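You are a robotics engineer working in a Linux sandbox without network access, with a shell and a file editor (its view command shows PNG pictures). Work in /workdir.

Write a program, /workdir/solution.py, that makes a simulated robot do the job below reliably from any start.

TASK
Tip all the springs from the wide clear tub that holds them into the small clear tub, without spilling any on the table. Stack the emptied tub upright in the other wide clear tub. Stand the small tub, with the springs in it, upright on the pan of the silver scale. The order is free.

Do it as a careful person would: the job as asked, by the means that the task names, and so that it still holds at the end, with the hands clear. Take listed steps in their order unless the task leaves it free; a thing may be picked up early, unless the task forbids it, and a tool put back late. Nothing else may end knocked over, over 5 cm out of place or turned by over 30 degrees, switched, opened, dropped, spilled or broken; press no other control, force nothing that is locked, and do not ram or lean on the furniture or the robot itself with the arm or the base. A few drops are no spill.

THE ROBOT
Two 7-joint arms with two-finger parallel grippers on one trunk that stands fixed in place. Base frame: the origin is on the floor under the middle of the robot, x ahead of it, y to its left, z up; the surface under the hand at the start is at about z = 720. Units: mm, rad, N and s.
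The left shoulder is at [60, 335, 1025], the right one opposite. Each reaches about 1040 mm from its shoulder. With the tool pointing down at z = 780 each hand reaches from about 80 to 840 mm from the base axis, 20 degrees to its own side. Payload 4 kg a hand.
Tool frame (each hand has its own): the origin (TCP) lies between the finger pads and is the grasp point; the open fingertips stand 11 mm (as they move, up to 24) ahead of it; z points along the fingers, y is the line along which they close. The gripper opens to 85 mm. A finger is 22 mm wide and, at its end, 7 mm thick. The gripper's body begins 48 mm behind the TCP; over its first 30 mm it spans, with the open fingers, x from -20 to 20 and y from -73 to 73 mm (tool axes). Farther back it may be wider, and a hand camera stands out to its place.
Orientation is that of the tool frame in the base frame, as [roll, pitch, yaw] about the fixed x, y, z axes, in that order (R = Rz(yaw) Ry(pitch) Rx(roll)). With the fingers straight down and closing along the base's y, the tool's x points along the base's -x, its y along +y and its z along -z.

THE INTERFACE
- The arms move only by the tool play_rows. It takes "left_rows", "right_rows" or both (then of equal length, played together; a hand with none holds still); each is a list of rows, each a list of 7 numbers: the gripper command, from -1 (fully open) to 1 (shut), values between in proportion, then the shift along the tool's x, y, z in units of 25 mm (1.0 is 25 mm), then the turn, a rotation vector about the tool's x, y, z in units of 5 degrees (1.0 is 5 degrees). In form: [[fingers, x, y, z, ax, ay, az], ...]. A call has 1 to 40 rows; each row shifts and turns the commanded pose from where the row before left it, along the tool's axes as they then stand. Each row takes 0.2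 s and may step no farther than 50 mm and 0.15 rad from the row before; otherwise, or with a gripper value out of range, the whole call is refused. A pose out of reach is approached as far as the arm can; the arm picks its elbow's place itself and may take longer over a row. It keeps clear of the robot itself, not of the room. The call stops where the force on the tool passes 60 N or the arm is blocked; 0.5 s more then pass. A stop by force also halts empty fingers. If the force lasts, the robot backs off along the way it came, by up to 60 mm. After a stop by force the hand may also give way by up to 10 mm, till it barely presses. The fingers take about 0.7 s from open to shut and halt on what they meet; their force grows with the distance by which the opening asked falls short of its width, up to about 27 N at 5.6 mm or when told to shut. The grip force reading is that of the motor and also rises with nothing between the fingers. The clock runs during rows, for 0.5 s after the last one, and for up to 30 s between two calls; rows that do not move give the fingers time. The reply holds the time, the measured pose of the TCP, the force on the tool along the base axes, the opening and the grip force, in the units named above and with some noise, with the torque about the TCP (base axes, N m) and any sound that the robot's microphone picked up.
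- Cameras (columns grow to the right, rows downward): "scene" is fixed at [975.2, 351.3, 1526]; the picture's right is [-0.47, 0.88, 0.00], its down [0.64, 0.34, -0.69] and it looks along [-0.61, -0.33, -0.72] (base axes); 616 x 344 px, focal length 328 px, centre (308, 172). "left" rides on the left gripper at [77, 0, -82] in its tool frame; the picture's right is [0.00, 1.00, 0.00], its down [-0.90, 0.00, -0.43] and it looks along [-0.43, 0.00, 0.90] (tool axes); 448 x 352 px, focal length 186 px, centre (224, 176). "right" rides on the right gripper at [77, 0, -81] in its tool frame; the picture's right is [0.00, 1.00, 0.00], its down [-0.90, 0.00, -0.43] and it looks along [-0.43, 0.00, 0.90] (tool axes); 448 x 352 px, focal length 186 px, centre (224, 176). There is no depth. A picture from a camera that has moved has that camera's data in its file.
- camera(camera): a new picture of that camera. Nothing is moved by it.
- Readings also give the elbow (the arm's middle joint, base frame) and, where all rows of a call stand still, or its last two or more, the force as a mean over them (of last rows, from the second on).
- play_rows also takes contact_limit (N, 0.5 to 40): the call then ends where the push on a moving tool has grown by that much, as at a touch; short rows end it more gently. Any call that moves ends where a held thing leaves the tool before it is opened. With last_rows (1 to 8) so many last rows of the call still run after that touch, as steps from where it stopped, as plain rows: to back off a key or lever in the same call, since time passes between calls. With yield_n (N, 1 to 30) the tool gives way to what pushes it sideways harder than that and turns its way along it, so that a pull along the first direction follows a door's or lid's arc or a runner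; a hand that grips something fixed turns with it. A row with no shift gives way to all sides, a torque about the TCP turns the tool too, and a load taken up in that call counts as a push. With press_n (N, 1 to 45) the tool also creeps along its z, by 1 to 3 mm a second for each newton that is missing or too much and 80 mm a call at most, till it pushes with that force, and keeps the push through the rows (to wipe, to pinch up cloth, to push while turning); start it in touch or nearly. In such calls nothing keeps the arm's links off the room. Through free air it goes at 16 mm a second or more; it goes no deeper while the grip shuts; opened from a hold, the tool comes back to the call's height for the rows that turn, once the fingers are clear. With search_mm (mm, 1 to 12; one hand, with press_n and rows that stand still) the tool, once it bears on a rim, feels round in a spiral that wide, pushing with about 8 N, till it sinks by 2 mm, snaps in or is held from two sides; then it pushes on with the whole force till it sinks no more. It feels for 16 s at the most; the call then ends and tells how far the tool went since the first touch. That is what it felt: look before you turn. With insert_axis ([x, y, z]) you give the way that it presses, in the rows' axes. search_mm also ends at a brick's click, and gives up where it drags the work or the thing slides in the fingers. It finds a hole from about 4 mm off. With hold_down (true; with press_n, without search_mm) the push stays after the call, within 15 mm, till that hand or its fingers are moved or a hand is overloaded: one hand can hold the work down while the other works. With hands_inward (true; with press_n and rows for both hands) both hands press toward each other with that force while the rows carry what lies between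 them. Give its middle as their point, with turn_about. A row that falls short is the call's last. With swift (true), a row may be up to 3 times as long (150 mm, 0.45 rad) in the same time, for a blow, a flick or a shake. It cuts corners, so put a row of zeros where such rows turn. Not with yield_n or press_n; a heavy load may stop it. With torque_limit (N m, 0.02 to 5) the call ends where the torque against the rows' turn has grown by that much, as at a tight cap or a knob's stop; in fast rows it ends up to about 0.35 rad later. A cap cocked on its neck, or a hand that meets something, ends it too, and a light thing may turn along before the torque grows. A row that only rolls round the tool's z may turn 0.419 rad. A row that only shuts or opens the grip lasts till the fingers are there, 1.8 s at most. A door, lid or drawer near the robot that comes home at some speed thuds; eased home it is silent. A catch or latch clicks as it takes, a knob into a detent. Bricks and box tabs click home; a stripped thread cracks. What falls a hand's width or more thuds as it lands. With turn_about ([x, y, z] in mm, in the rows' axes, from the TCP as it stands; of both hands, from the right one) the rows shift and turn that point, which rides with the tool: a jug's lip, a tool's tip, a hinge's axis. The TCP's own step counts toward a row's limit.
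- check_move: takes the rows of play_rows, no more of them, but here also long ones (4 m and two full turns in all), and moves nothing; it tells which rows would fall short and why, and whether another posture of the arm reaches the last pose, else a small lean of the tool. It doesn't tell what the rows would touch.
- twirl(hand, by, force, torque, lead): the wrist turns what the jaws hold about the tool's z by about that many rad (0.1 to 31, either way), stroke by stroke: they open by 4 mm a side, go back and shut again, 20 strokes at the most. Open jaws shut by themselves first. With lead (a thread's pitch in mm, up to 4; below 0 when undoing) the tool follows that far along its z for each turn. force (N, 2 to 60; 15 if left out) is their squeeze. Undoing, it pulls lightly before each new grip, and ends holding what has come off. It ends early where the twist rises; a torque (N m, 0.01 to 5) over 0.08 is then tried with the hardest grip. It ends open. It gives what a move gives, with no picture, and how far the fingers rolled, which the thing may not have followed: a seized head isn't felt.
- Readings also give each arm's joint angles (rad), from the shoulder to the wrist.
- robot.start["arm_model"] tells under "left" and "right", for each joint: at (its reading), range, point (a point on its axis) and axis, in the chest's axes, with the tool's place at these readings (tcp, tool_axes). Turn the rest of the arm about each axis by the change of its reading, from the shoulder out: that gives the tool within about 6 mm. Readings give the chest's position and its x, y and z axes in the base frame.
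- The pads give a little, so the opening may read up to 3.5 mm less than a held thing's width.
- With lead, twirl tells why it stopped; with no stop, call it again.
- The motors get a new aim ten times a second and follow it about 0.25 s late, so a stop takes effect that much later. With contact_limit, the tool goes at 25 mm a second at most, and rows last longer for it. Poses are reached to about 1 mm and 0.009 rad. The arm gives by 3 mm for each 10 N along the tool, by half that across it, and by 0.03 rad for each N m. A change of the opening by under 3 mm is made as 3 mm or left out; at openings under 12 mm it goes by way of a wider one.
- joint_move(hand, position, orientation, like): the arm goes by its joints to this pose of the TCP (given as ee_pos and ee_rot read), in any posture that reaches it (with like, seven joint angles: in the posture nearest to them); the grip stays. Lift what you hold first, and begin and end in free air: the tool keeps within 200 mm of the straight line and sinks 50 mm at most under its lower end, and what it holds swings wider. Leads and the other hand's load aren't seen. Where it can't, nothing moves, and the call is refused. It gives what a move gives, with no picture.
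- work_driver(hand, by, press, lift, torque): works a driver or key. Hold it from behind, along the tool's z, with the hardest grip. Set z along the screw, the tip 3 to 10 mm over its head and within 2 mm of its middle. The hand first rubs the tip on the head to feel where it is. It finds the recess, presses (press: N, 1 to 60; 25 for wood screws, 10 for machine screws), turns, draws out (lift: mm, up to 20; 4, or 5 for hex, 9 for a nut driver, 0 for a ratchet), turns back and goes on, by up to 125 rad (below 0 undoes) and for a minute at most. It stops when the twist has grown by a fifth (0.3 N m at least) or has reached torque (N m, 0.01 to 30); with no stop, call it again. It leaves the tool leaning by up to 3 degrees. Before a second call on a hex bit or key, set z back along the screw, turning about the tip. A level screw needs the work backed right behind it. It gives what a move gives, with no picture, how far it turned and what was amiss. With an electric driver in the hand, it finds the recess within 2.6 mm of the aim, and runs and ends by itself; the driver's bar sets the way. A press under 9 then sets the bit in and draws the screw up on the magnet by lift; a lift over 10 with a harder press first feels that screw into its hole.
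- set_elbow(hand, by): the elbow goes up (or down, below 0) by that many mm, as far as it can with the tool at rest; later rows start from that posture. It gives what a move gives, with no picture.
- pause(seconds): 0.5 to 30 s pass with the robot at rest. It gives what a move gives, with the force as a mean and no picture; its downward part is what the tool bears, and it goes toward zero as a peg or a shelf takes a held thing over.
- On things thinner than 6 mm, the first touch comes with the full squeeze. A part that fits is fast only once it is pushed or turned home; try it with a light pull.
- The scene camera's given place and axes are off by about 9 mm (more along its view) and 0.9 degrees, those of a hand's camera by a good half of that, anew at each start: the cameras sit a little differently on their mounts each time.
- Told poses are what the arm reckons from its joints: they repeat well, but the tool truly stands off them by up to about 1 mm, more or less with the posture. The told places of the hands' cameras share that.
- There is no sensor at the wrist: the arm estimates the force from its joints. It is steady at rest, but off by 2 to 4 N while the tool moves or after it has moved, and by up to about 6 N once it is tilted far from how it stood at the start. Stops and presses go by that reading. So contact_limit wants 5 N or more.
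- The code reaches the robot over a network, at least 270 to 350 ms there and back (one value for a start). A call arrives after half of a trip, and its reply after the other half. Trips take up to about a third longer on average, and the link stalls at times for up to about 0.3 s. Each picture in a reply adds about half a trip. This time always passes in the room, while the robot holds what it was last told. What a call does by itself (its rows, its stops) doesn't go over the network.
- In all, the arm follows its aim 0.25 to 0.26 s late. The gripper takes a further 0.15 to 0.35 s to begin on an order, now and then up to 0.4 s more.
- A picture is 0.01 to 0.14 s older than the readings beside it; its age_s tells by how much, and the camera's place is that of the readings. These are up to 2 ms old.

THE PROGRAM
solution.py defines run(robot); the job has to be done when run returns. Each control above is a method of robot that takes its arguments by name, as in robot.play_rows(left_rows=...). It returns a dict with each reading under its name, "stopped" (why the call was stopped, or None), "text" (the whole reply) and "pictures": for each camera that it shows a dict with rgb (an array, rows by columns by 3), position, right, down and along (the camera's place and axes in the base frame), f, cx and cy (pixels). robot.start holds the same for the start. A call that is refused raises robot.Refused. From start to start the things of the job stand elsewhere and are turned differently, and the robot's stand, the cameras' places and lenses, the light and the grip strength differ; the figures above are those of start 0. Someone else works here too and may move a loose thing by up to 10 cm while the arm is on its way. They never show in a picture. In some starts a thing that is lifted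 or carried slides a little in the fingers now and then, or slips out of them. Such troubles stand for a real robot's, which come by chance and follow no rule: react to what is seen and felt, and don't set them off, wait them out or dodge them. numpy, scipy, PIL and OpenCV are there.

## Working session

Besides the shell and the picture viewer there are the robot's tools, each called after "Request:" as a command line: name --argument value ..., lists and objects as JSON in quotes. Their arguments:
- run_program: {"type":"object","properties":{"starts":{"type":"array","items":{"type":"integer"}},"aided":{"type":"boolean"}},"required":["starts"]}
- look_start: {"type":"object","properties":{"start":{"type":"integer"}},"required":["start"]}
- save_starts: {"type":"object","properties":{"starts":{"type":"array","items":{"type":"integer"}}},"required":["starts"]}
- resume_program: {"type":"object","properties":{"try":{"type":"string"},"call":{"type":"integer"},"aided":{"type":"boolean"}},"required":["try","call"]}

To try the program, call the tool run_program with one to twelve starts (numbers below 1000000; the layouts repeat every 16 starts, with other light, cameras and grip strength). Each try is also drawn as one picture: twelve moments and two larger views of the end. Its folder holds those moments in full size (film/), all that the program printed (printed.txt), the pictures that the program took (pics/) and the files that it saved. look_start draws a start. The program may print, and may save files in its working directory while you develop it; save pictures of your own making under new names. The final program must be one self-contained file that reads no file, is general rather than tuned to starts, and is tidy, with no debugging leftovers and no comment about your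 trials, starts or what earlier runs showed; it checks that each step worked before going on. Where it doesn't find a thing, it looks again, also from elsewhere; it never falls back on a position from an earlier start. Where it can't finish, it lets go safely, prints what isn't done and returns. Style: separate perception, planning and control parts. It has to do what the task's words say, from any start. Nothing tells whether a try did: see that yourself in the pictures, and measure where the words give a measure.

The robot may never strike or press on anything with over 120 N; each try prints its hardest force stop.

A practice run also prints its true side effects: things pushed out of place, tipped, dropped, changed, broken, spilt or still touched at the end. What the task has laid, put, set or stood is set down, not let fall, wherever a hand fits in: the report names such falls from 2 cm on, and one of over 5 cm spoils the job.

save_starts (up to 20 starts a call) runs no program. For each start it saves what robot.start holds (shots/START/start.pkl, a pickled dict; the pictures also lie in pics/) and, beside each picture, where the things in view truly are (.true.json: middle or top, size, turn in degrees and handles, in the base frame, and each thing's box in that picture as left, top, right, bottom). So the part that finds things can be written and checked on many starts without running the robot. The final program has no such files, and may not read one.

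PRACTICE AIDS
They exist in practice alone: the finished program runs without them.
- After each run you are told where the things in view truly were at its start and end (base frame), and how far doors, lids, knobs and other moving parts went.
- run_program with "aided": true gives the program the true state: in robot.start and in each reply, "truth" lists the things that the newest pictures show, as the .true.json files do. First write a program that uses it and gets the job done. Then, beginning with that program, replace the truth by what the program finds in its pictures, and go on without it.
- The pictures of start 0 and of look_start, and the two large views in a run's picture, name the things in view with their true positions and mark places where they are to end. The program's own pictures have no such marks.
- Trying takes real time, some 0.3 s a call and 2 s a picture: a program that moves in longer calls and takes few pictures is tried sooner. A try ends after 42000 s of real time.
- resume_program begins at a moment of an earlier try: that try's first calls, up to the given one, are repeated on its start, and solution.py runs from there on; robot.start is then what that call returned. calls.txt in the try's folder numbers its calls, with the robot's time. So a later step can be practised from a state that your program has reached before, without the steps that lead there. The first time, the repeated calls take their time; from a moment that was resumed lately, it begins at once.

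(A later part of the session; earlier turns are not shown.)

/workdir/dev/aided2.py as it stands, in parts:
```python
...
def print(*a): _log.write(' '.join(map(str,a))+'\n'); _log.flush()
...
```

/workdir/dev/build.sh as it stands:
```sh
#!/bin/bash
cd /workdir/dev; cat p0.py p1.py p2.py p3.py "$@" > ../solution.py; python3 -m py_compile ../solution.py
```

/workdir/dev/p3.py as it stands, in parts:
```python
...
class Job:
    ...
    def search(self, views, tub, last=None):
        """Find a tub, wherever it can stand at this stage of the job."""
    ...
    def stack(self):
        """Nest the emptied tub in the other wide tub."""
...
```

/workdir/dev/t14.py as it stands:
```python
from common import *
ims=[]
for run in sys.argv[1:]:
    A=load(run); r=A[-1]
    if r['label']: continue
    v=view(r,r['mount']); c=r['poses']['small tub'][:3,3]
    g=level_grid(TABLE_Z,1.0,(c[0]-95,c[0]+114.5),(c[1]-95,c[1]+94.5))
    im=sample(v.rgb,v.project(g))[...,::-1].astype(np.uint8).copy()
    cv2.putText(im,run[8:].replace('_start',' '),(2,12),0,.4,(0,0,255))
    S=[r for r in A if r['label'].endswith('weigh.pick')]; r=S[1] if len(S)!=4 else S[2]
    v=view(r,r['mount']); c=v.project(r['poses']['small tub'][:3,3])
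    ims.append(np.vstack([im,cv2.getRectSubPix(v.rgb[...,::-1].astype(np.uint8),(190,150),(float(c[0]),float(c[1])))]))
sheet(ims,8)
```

Request:
run_program --starts '[101,133,2010,2011,29,39]' --aided true

```text
start 101: the program ran to its end; ended at 242 s after 102 calls; force stops 0; side effects: none; picture: runs/032_start101/film.png
truly, at the start (base frame, mm): clear spring tub middle [310.0, 106.0, 751.0], turned -73.0 degrees; small packing tub middle [430.0, -188.0, 748.0], turned 180.0 degrees; empty clear tub middle [578.0, -298.0, 751.0], turned 175.0 degrees; small scale pan top [740.0, -48.0, 738.0], turned 180.0 degrees; small scale tare button middle [685.0, 56.0, 739.0], slid to -0.0 (shut 0.0, open 2.0); cord lock barrel middle [451.0, 97.0, 725.0], turned 165.0 degrees; cord lock barrel middle [494.0, 139.0, 725.0], turned -124.0 degrees; cord lock barrel middle [533.0, 153.0, 725.0], turned 14.0 degrees; cord lock barrel middle [513.0, 154.0, 725.0], turned -46.0 degrees; cord lock barrel middle [545.0, 187.0, 731.0], turned 115.0 degrees; cord lock barrel middle [413.0, -98.0, 725.0], turned -85.0 degrees; finished cord lock middle [388.0, -375.0, 729.0], turned 77.0 degrees; cord lock barrel middle [552.0, 226.0, 750.0], turned 127.0 degrees; cord lock barrel middle [571.0, 229.0, 752.0], turned -160.0 degrees; cord lock barrel middle [564.0, 204.0, 737.0], turned -25.0 degrees; finished cord lock middle [510.0, -425.0, 725.0], turned -70.0 degrees
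truly, at the end (base frame, mm): clear spring tub middle [574.0, -297.0, 778.0], turned -130.0 degrees; small packing tub middle [738.0, -47.0, 766.0], turned -179.0 degrees; empty clear tub middle [574.0, -297.0, 751.0], turned 174.0 degrees; small scale pan top [740.0, -48.0, 738.0], turned 180.0 degrees; steel spring middle [377.0, -201.0, 722.0], turned -144.0 degrees; steel spring middle [355.0, -218.0, 722.0], turned 83.0 degrees; cord lock barrel middle [413.0, -98.0, 725.0], turned -85.0 degrees; cord lock barrel middle [380.0, -106.0, 725.0], turned -5.0 degrees; cord lock barrel middle [347.0, -111.0, 725.0], turned -145.0 degrees; cord lock button middle [399.0, -331.0, 729.0], slid to -0.0 (shut 0.0, open 5.0); finished cord lock middle [388.0, -335.0, 729.0], turned 108.0 degrees; cord lock barrel middle [339.0, -76.0, 725.0], turned 93.0 degrees; cord lock plunger middle [503.0, -50.0, 723.0], turned 111.0 degrees; cord lock button middle [355.0, -341.0, 729.0], slid to -0.0 (shut 0.0, open 5.0); finished cord lock middle [345.0, -335.0, 729.0], turned 62.0 degrees; green parts tray middle [345.0, -355.0, 737.0], turned -178.0 degrees
truly, parts that move: small scale tare button slides from 0 (shut) to 2 (open) mm: -0 at the start, -0 to -0 on the way, -0 at the end; cord lock button slides from 0 (shut) to 5 (open) mm: -0 at the start, -0 to -0 on the way, -0 at the end
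Done.

start 133: the program ran to its end; ended at 227 s after 102 calls; force stops 0; side effects: none; picture: runs/032_start133/film.png
truly, at the start (base frame, mm): clear spring tub middle [310.0, 106.0, 751.0], turned -73.0 degrees; small packing tub middle [430.0, -188.0, 748.0], turned 180.0 degrees; empty clear tub middle [578.0, -298.0, 751.0], turned 175.0 degrees; small scale pan top [740.0, -48.0, 738.0], turned 180.0 degrees; finished cord lock middle [388.0, -335.0, 729.0], turned 108.0 degrees; finished cord lock middle [345.0, -335.0, 729.0], turned 62.0 degrees; green parts tray middle [345.0, -355.0, 737.0], turned -178.0 degrees; finished cord lock middle [301.0, -335.0, 729.0], turned -113.0 degrees; finished cord lock middle [388.0, -375.0, 729.0], turned 77.0 degrees; finished cord lock middle [345.0, -375.0, 729.0], turned 107.0 degrees; finished cord lock middle [301.0, -375.0, 729.0], turned -107.0 degrees; cord lock barrel middle [451.0, 97.0, 725.0], turned 165.0 degrees; cord lock barrel middle [413.0, -98.0, 725.0], turned -85.0 degrees; cord lock barrel middle [494.0, 139.0, 725.0], turned -124.0 degrees; cord lock barrel middle [340.0, -30.0, 725.0], turned 180.0 degrees
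truly, at the end (base frame, mm): clear spring tub middle [579.0, -299.0, 778.0], turned -127.0 degrees; small packing tub middle [739.0, -48.0, 766.0], turned -179.0 degrees; empty clear tub middle [579.0, -299.0, 751.0], turned 174.0 degrees; small scale pan top [740.0, -48.0, 738.0], turned 180.0 degrees; steel spring middle [387.0, -226.0, 722.0], turned 167.0 degrees; steel spring middle [364.0, -198.0, 722.0], turned -104.0 degrees; steel spring middle [368.0, -216.0, 722.0], turned 55.0 degrees; steel spring middle [355.0, -218.0, 722.0], turned 83.0 degrees; cord lock barrel middle [413.0, -98.0, 725.0], turned -85.0 degrees; cord lock barrel middle [380.0, -106.0, 725.0], turned -5.0 degrees; cord lock barrel middle [347.0, -111.0, 725.0], turned -145.0 degrees; cord lock button middle [399.0, -331.0, 729.0], slid to -0.0 (shut 0.0, open 5.0); finished cord lock middle [388.0, -335.0, 729.0], turned 108.0 degrees; cord lock barrel middle [339.0, -76.0, 725.0], turned 93.0 degrees; cord lock plunger middle [503.0, -50.0, 723.0], turned 111.0 degrees; cord lock button middle [355.0, -341.0, 729.0], slid to -0.0 (shut 0.0, open 5.0)
truly, parts that move: small scale tare button slides from 0 (shut) to 2 (open) mm: -0 at the start, -0 to -0 on the way, -0 at the end; cord lock button slides from 0 (shut) to 5 (open) mm: -0 at the start, -0 to -0 on the way, -0 at the end
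Done.

start 2010: the program ran to its end; ended at 251 s after 108 calls; force stops 0; side effects: none; picture: runs/032_start2010/film.png
truly, at the start (base frame, mm): clear spring tub middle [272.0, 189.0, 751.0], turned 4.0 degrees; small packing tub middle [380.0, -138.0, 748.0], turned 180.0 degrees; empty clear tub middle [577.0, -224.0, 751.0], turned -67.0 degrees; small scale pan top [690.0, 2.0, 738.0], turned 180.0 degrees; cord lock barrel middle [401.0, 147.0, 725.0], turned 165.0 degrees; cord lock barrel middle [444.0, 189.0, 725.0], turned -124.0 degrees; cord lock barrel middle [463.0, 204.0, 725.0], turned -46.0 degrees; cord lock barrel middle [483.0, 203.0, 725.0], turned 14.0 degrees; cord lock barrel middle [502.0, 276.0, 750.0], turned 127.0 degrees; cord lock barrel middle [521.0, 279.0, 752.0], turned -160.0 degrees; cord lock barrel middle [495.0, 237.0, 731.0], turned 115.0 degrees; cord lock barrel middle [514.0, 254.0, 737.0], turned -25.0 degrees; cord lock barrel middle [475.0, 236.0, 725.0], turned -37.0 degrees; cord lock barrel middle [465.0, 243.0, 725.0], turned -26.0 degrees; cord lock barrel middle [541.0, 270.0, 748.0], turned -30.0 degrees; cord lock barrel middle [474.0, 275.0, 735.0], turned 101.0 degrees
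truly, at the end (base frame, mm): clear spring tub middle [574.0, -224.0, 775.0], turned -48.0 degrees; small packing tub middle [690.0, 1.0, 766.0], turned 177.0 degrees; empty clear tub middle [574.0, -224.0, 751.0], turned -71.0 degrees; small scale pan top [690.0, 2.0, 738.0], turned 180.0 degrees; steel spring middle [327.0, -151.0, 722.0], turned -144.0 degrees; steel spring middle [314.0, -148.0, 722.0], turned -104.0 degrees; steel spring middle [305.0, -168.0, 722.0], turned 83.0 degrees; cord lock barrel middle [363.0, -48.0, 725.0], turned -85.0 degrees; cord lock barrel middle [330.0, -56.0, 725.0], turned -5.0 degrees; cord lock barrel middle [297.0, -61.0, 725.0], turned -145.0 degrees; cord lock button middle [349.0, -281.0, 729.0], slid to -0.0 (shut 0.0, open 5.0); finished cord lock middle [338.0, -285.0, 729.0], turned 108.0 degrees; cord lock barrel middle [289.0, -26.0, 725.0], turned 93.0 degrees; cord lock plunger middle [453.0, 0.0, 723.0], turned 111.0 degrees; cord lock button middle [305.0, -291.0, 729.0], slid to -0.0 (shut 0.0, open 5.0); finished cord lock middle [295.0, -285.0, 729.0], turned 62.0 degrees
truly, parts that move: small scale tare button slides from 0 (shut) to 2 (open) mm: -0 at the start, -0 to -0 on the way, -0 at the end; cord lock button slides from 0 (shut) to 5 (open) mm: -0 at the start, -0 to -0 on the way, -0 at the end
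Done.

start 2011: the program ran to its end; ended at 227 s after 102 calls; force stops 0; side effects: none; picture: runs/032_start2011/film.png
truly, at the start (base frame, mm): clear spring tub middle [334.0, 229.0, 751.0], turned -179.0 degrees; small packing tub middle [430.0, -138.0, 748.0], turned 180.0 degrees; empty clear tub middle [679.0, -220.0, 751.0], turned -91.0 degrees; small scale pan top [740.0, 2.0, 738.0], turned 180.0 degrees; cord lock barrel middle [451.0, 147.0, 725.0], turned 165.0 degrees; cord lock barrel middle [494.0, 189.0, 725.0], turned -124.0 degrees; cord lock barrel middle [513.0, 204.0, 725.0], turned -46.0 degrees; finished cord lock middle [388.0, -285.0, 729.0], turned 108.0 degrees; finished cord lock middle [388.0, -325.0, 729.0], turned 77.0 degrees; cord lock barrel middle [533.0, 203.0, 725.0], turned 14.0 degrees; cord lock barrel middle [340.0, 20.0, 725.0], turned 180.0 degrees; green parts tray middle [345.0, -305.0, 737.0], turned -178.0 degrees; cord lock barrel middle [545.0, 237.0, 731.0], turned 115.0 degrees; cord lock barrel middle [552.0, 276.0, 750.0], turned 127.0 degrees; finished cord lock middle [510.0, -375.0, 725.0], turned -70.0 degrees; finished cord lock middle [345.0, -285.0, 729.0], turned 62.0 degrees
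truly, at the end (base frame, mm): clear spring tub middle [668.0, -219.0, 776.0], turned 130.0 degrees; small packing tub middle [739.0, 1.0, 766.0], turned 178.0 degrees; empty clear tub middle [670.0, -220.0, 751.0], turned -95.0 degrees; small scale pan top [740.0, 2.0, 738.0], turned 180.0 degrees; steel spring middle [364.0, -148.0, 722.0], turned -104.0 degrees; steel spring middle [368.0, -166.0, 722.0], turned 55.0 degrees; steel spring middle [355.0, -168.0, 722.0], turned 83.0 degrees; cord lock barrel middle [413.0, -48.0, 725.0], turned -85.0 degrees; cord lock barrel middle [380.0, -56.0, 725.0], turned -5.0 degrees; cord lock barrel middle [347.0, -61.0, 725.0], turned -145.0 degrees; cord lock button middle [399.0, -281.0, 729.0], slid to -0.0 (shut 0.0, open 5.0); finished cord lock middle [388.0, -285.0, 729.0], turned 108.0 degrees; cord lock barrel middle [339.0, -26.0, 725.0], turned 93.0 degrees; cord lock plunger middle [503.0, 0.0, 723.0], turned 111.0 degrees; cord lock button middle [355.0, -291.0, 729.0], slid to -0.0 (shut 0.0, open 5.0); finished cord lock middle [345.0, -285.0, 729.0], turned 62.0 degrees
truly, parts that move: small scale tare button slides from 0 (shut) to 2 (open) mm: -0 at the start, -0 to -0 on the way, -0 at the end; cord lock button slides from 0 (shut) to 5 (open) mm: -0 at the start, -0 to -0 on the way, -0 at the end
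Done.

start 29: the program ran to its end; ended at 239 s after 102 calls; force stops 0; side effects: none; picture: runs/032_start29/film.png
truly, at the start (base frame, mm): clear spring tub middle [255.0, 147.0, 751.0], turned -18.0 degrees; small packing tub middle [380.0, -188.0, 748.0], turned 180.0 degrees; empty clear tub middle [551.0, -266.0, 751.0], turned 1.0 degrees; small scale pan top [690.0, -48.0, 738.0], turned 180.0 degrees; finished cord lock middle [338.0, -335.0, 729.0], turned 108.0 degrees; cord lock barrel middle [401.0, 97.0, 725.0], turned 165.0 degrees; finished cord lock middle [338.0, -375.0, 729.0], turned 77.0 degrees; finished cord lock middle [515.0, -400.0, 725.0], turned 25.0 degrees; finished cord lock middle [460.0, -425.0, 725.0], turned -70.0 degrees; cord lock barrel middle [444.0, 139.0, 725.0], turned -124.0 degrees; green parts tray middle [295.0, -355.0, 737.0], turned -178.0 degrees; finished cord lock middle [295.0, -335.0, 729.0], turned 62.0 degrees; cord lock barrel middle [290.0, -30.0, 725.0], turned 180.0 degrees; finished cord lock middle [295.0, -375.0, 729.0], turned 107.0 degrees; cord lock barrel middle [463.0, 154.0, 725.0], turned -46.0 degrees; cord lock barrel middle [483.0, 153.0, 725.0], turned 14.0 degrees
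truly, at the end (base frame, mm): clear spring tub middle [552.0, -268.0, 778.0], turned -76.0 degrees; small packing tub middle [689.0, -48.0, 766.0], turned -180.0 degrees; empty clear tub middle [551.0, -267.0, 751.0], turned 1.0 degrees; small scale pan top [690.0, -48.0, 738.0], turned 180.0 degrees; steel spring middle [327.0, -201.0, 722.0], turned -144.0 degrees; steel spring middle [314.0, -198.0, 722.0], turned -104.0 degrees; steel spring middle [305.0, -218.0, 722.0], turned 83.0 degrees; cord lock barrel middle [363.0, -98.0, 725.0], turned -85.0 degrees; cord lock barrel middle [330.0, -106.0, 725.0], turned -5.0 degrees; cord lock barrel middle [297.0, -111.0, 725.0], turned -145.0 degrees; cord lock button middle [349.0, -331.0, 729.0], slid to -0.0 (shut 0.0, open 5.0); finished cord lock middle [338.0, -335.0, 729.0], turned 108.0 degrees; cord lock barrel middle [289.0, -76.0, 725.0], turned 93.0 degrees; cord lock plunger middle [453.0, -50.0, 723.0], turned 111.0 degrees; cord lock button middle [305.0, -341.0, 729.0], slid to -0.0 (shut 0.0, open 5.0); finished cord lock middle [295.0, -335.0, 729.0], turned 62.0 degrees
truly, parts that move: small scale tare button slides from 0 (shut) to 2 (open) mm: -0 at the start, -0 to -0 on the way, -0 at the end; cord lock button slides from 0 (shut) to 5 (open) mm: -0 at the start, -0 to -0 on the way, -0 at the end
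Done.

start 39: the program ran to its end; ended at 230 s after 102 calls; force stops 0; side effects: none; picture: runs/032_start39/film.png
truly, at the start (base frame, mm): clear spring tub middle [299.0, 191.0, 751.0], turned 4.0 degrees; small packing tub middle [430.0, -138.0, 748.0], turned 180.0 degrees; empty clear tub middle [566.0, -133.0, 751.0], turned -2.0 degrees; small scale pan top [740.0, 2.0, 738.0], turned 180.0 degrees; cord lock barrel middle [451.0, 147.0, 725.0], turned 165.0 degrees; cord lock plunger middle [479.0, 136.0, 723.0], turned -40.0 degrees; cord lock plunger middle [479.0, 155.0, 723.0], turned 98.0 degrees; cord lock plunger middle [466.0, 174.0, 723.0], turned 16.0 degrees; cord lock barrel middle [494.0, 189.0, 725.0], turned -124.0 degrees; cord lock plunger middle [509.0, 162.0, 724.0], turned 152.0 degrees; cord lock barrel middle [513.0, 204.0, 725.0], turned -46.0 degrees; finished cord lock middle [388.0, -285.0, 729.0], turned 108.0 degrees; cord lock barrel middle [533.0, 203.0, 725.0], turned 14.0 degrees; finished cord lock middle [388.0, -325.0, 729.0], turned 77.0 degrees; cord lock barrel middle [552.0, 276.0, 750.0], turned 127.0 degrees; cord lock barrel middle [545.0, 237.0, 731.0], turned 115.0 degrees
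truly, at the end (base frame, mm): clear spring tub middle [567.0, -133.0, 775.0], turned -4.0 degrees; small packing tub middle [739.0, 1.0, 766.0], turned -179.0 degrees; empty clear tub middle [567.0, -133.0, 751.0], turned -4.0 degrees; small scale pan top [740.0, 2.0, 738.0], turned 180.0 degrees; steel spring middle [364.0, -148.0, 722.0], turned -104.0 degrees; cord lock barrel middle [413.0, -48.0, 725.0], turned -85.0 degrees; cord lock barrel middle [380.0, -56.0, 725.0], turned -5.0 degrees; cord lock barrel middle [347.0, -61.0, 725.0], turned -145.0 degrees; cord lock button middle [399.0, -281.0, 729.0], slid to -0.0 (shut 0.0, open 5.0); finished cord lock middle [388.0, -285.0, 729.0], turned 108.0 degrees; cord lock barrel middle [339.0, -26.0, 725.0], turned 93.0 degrees; cord lock plunger middle [503.0, 0.0, 723.0], turned 111.0 degrees; cord lock button middle [355.0, -291.0, 729.0], slid to -0.0 (shut 0.0, open 5.0); finished cord lock middle [345.0, -285.0, 729.0], turned 62.0 degrees; green parts tray middle [345.0, -305.0, 737.0], turned -178.0 degrees; cord lock barrel middle [340.0, 20.0, 725.0], turned 180.0 degrees
truly, parts that move: small scale tare button slides from 0 (shut) to 2 (open) mm: -0 at the start, -0 to -0 on the way, -0 at the end; cord lock button slides from 0 (shut) to 5 (open) mm: -0 at the start, -0 to -0 on the way, -0 at the end
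Done.
```

```bash
cd /workdir/dev && rm /tmp/m.png; python3 t14.py ../runs/032*
```

```text
(no output)
```

View /tmp/m.png

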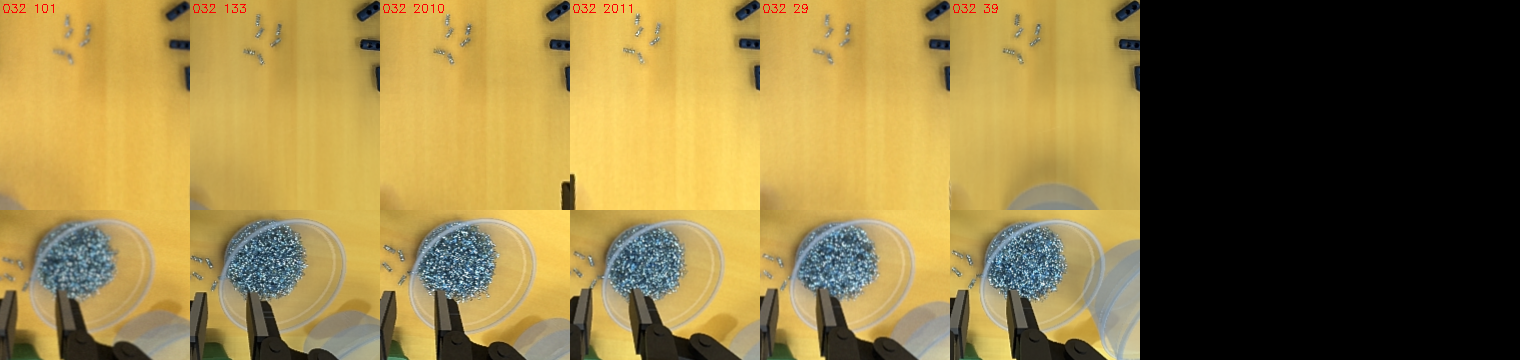

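```bash
cd /workdir/dev && grep -E "belief|SNAP|stack" ../runs/032_start2011/log.txt | grep -B7 -A1 -E "stack" | cut -c1-200 | sed 's/ q \[[^]]*\]//' | head -40
```

```text
   belief oth[679, -221, 783]/0 sma[431, -140, 775]/0 held mid[433, -135, 855]/117 depth 38.2 swing [-0.9, -3.6, -0.4]
63 SNAP 27 pour.check_hold clear s[431, -153, 913]/129 small p[430, -138, 748]/0 empty c[679, -220, 751]/0
   belief oth[679, -221, 783]/0 sma[431, -140, 775]/0 held mid[430, -150, 915]/127 depth 36.6 swing [-1.7, -2.9, -1.6]
65 SNAP 28 pour.check_hold clear s[432, -161, 948]/136 small p[430, -138, 748]/0 empty c[679, -220, 751]/0
   belief oth[679, -221, 783]/0 sma[431, -140, 775]/0 held mid[431, -159, 950]/134 depth 36.9 swing [-1.5, -2.9, -1.6]
67 SNAP 29 pour.check_hold clear s[432, -168, 982]/142 small p[430, -138, 748]/0 empty c[679, -220, 751]/0
   belief oth[679, -221, 783]/0 sma[431, -140, 775]/0 held mid[430, -166, 985]/140 depth 36.6 swing [-1.1, -2.8, -2.2]
69 check_move stack.bring_over every row is in reach
70 stack.bring_over t 177.5 [613.2, -220.8, 852.1] F [-0.4, -0.2, 1.4] o 3.7
71 SNAP 30 stack.check_hold clear s[679, -219, 835]/2 small p[430, -138, 748]/0 empty c[679, -220, 751]/0
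   belief oth[679, -220, 783]/0 sma[431, -140, 775]/0 held mid[678, -219, 835]/2 depth 41.3 swing [-1.4, -4.6, -0.4]
72 stack.set_down t 180.0 [613.6, -221.9, 806.5] F [0.3, 0.7, 2.9] o 3.7
73 SNAP 31 stack.set_down.check_hold clear s[680, -220, 792]/0 small p[430, -138, 748]/0 empty c[678, -220, 751]/0
   belief oth[679, -220, 783]/0 sma[431, -140, 775]/0 held mid[679, -220, 792]/0 depth 41.8 swing [-1.2, -4.8, -0.4]
74 stack.set_down t 182.3 [613.9, -221.9, 802.9] F [-2.3, -0.4, 5.0] o 3.7 stopped in row 4 (right hand): the force on the tool changed by as much as was asked; 
75 stack.set_down.let_go t 183.9 [613.9, -222.2, 804.5] F [-0.3, -1.7, 6.1] o 16.0
76 stack.set_down.let_go t 186.7 [584.6, -222.2, 887.3] F [-0.4, -1.1, -0.2] o 16.0
77 SNAP 32 stack clear s[668, -219, 776]/5 small p[430, -138, 748]/0 empty c[670, -220, 751]/0
   belief oth[670, -220, 783]/0 sma[431, -140, 775]/0 spr[666, -217, 806]/1
```

```bash
cd /workdir/dev && python3 - <<'E'
import glob,re
out=[]
for f in sorted(glob.glob('../runs/0[1-3]*/log.txt')):
    if int(f[8:11])<15: continue
    L=open(f).read().split('\n'); rec=[]
    for i,l in enumerate(L):
        m=re.search(r'SNAP \d+ stack(\.press_level)? clear s\[(\S+), (\S+), (\d+)\]/(\d+)',l)
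        if m:
            b=re.search(r'spr\[\S+, \S+, (\d+)\]/(\d+)',L[i+1])
            rec.append(f"{m[5]}/{b[2] if b else '?'}")
    if rec: out.append(rec[0]+('>'+rec[-1] if len(rec)>1 else ''))
from collections import Counter
print(sorted(Counter(out).items(),key=lambda k:int(k[0].split('/')[0])))
E
```

```text
[('0/0', 21), ('0/1', 6), ('1/2', 3), ('1/1', 20), ('1/0', 3), ('2/2', 6), ('3/3', 2), ('4/4>1/1', 3), ('5/5>0/1', 1), ('5/5>1/1', 1), ('5/4>0/2', 1), ('5/1', 1), ('6/6>1/1', 1), ('34/?>34/?', 1), ('37/?>37/?', 1), ('49/?>49/?', 1)]
```

```bash
cd /workdir/dev && grep -lE "SNAP [0-9]+ stack clear s\[[^]]*\]/(34|37|49)" ../runs/0*/log.txt; grep -c "def experiment" ../runs/016_*/solution.py | head -2; cat fin.py; ./build.sh; wc -l ../solution.py; awk 'length>100' ../solution.py; grep -nE "truth|pickle|open\(|experiment" ../solution.py; python3 -m pyflakes ../solution.py 2>&1 | head
```

```text
../runs/016_start112/solution.py:1
../runs/016_start113/solution.py:1
import sys,glob,cv2,numpy as np
ims=[]
for run in sys.argv[1:]:
    p=sorted(glob.glob(run+'/pics/*right.png'))
    for k in (-9,-1):
        im=cv2.imread(p[k])[:270,30:420].copy(); cv2.putText(im,run[-4:],(2,14),0,.5,(0,0,255)); ims.append(im)
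while len(ims)%4: ims.append(ims[0]*0)
cv2.imwrite('/tmp/m.png',np.vstack([np.hstack(ims[i:i+4]) for i in range(0,len(ims),4)]))
1209 ../solution.py
python3.13: No module named pyflakes
```

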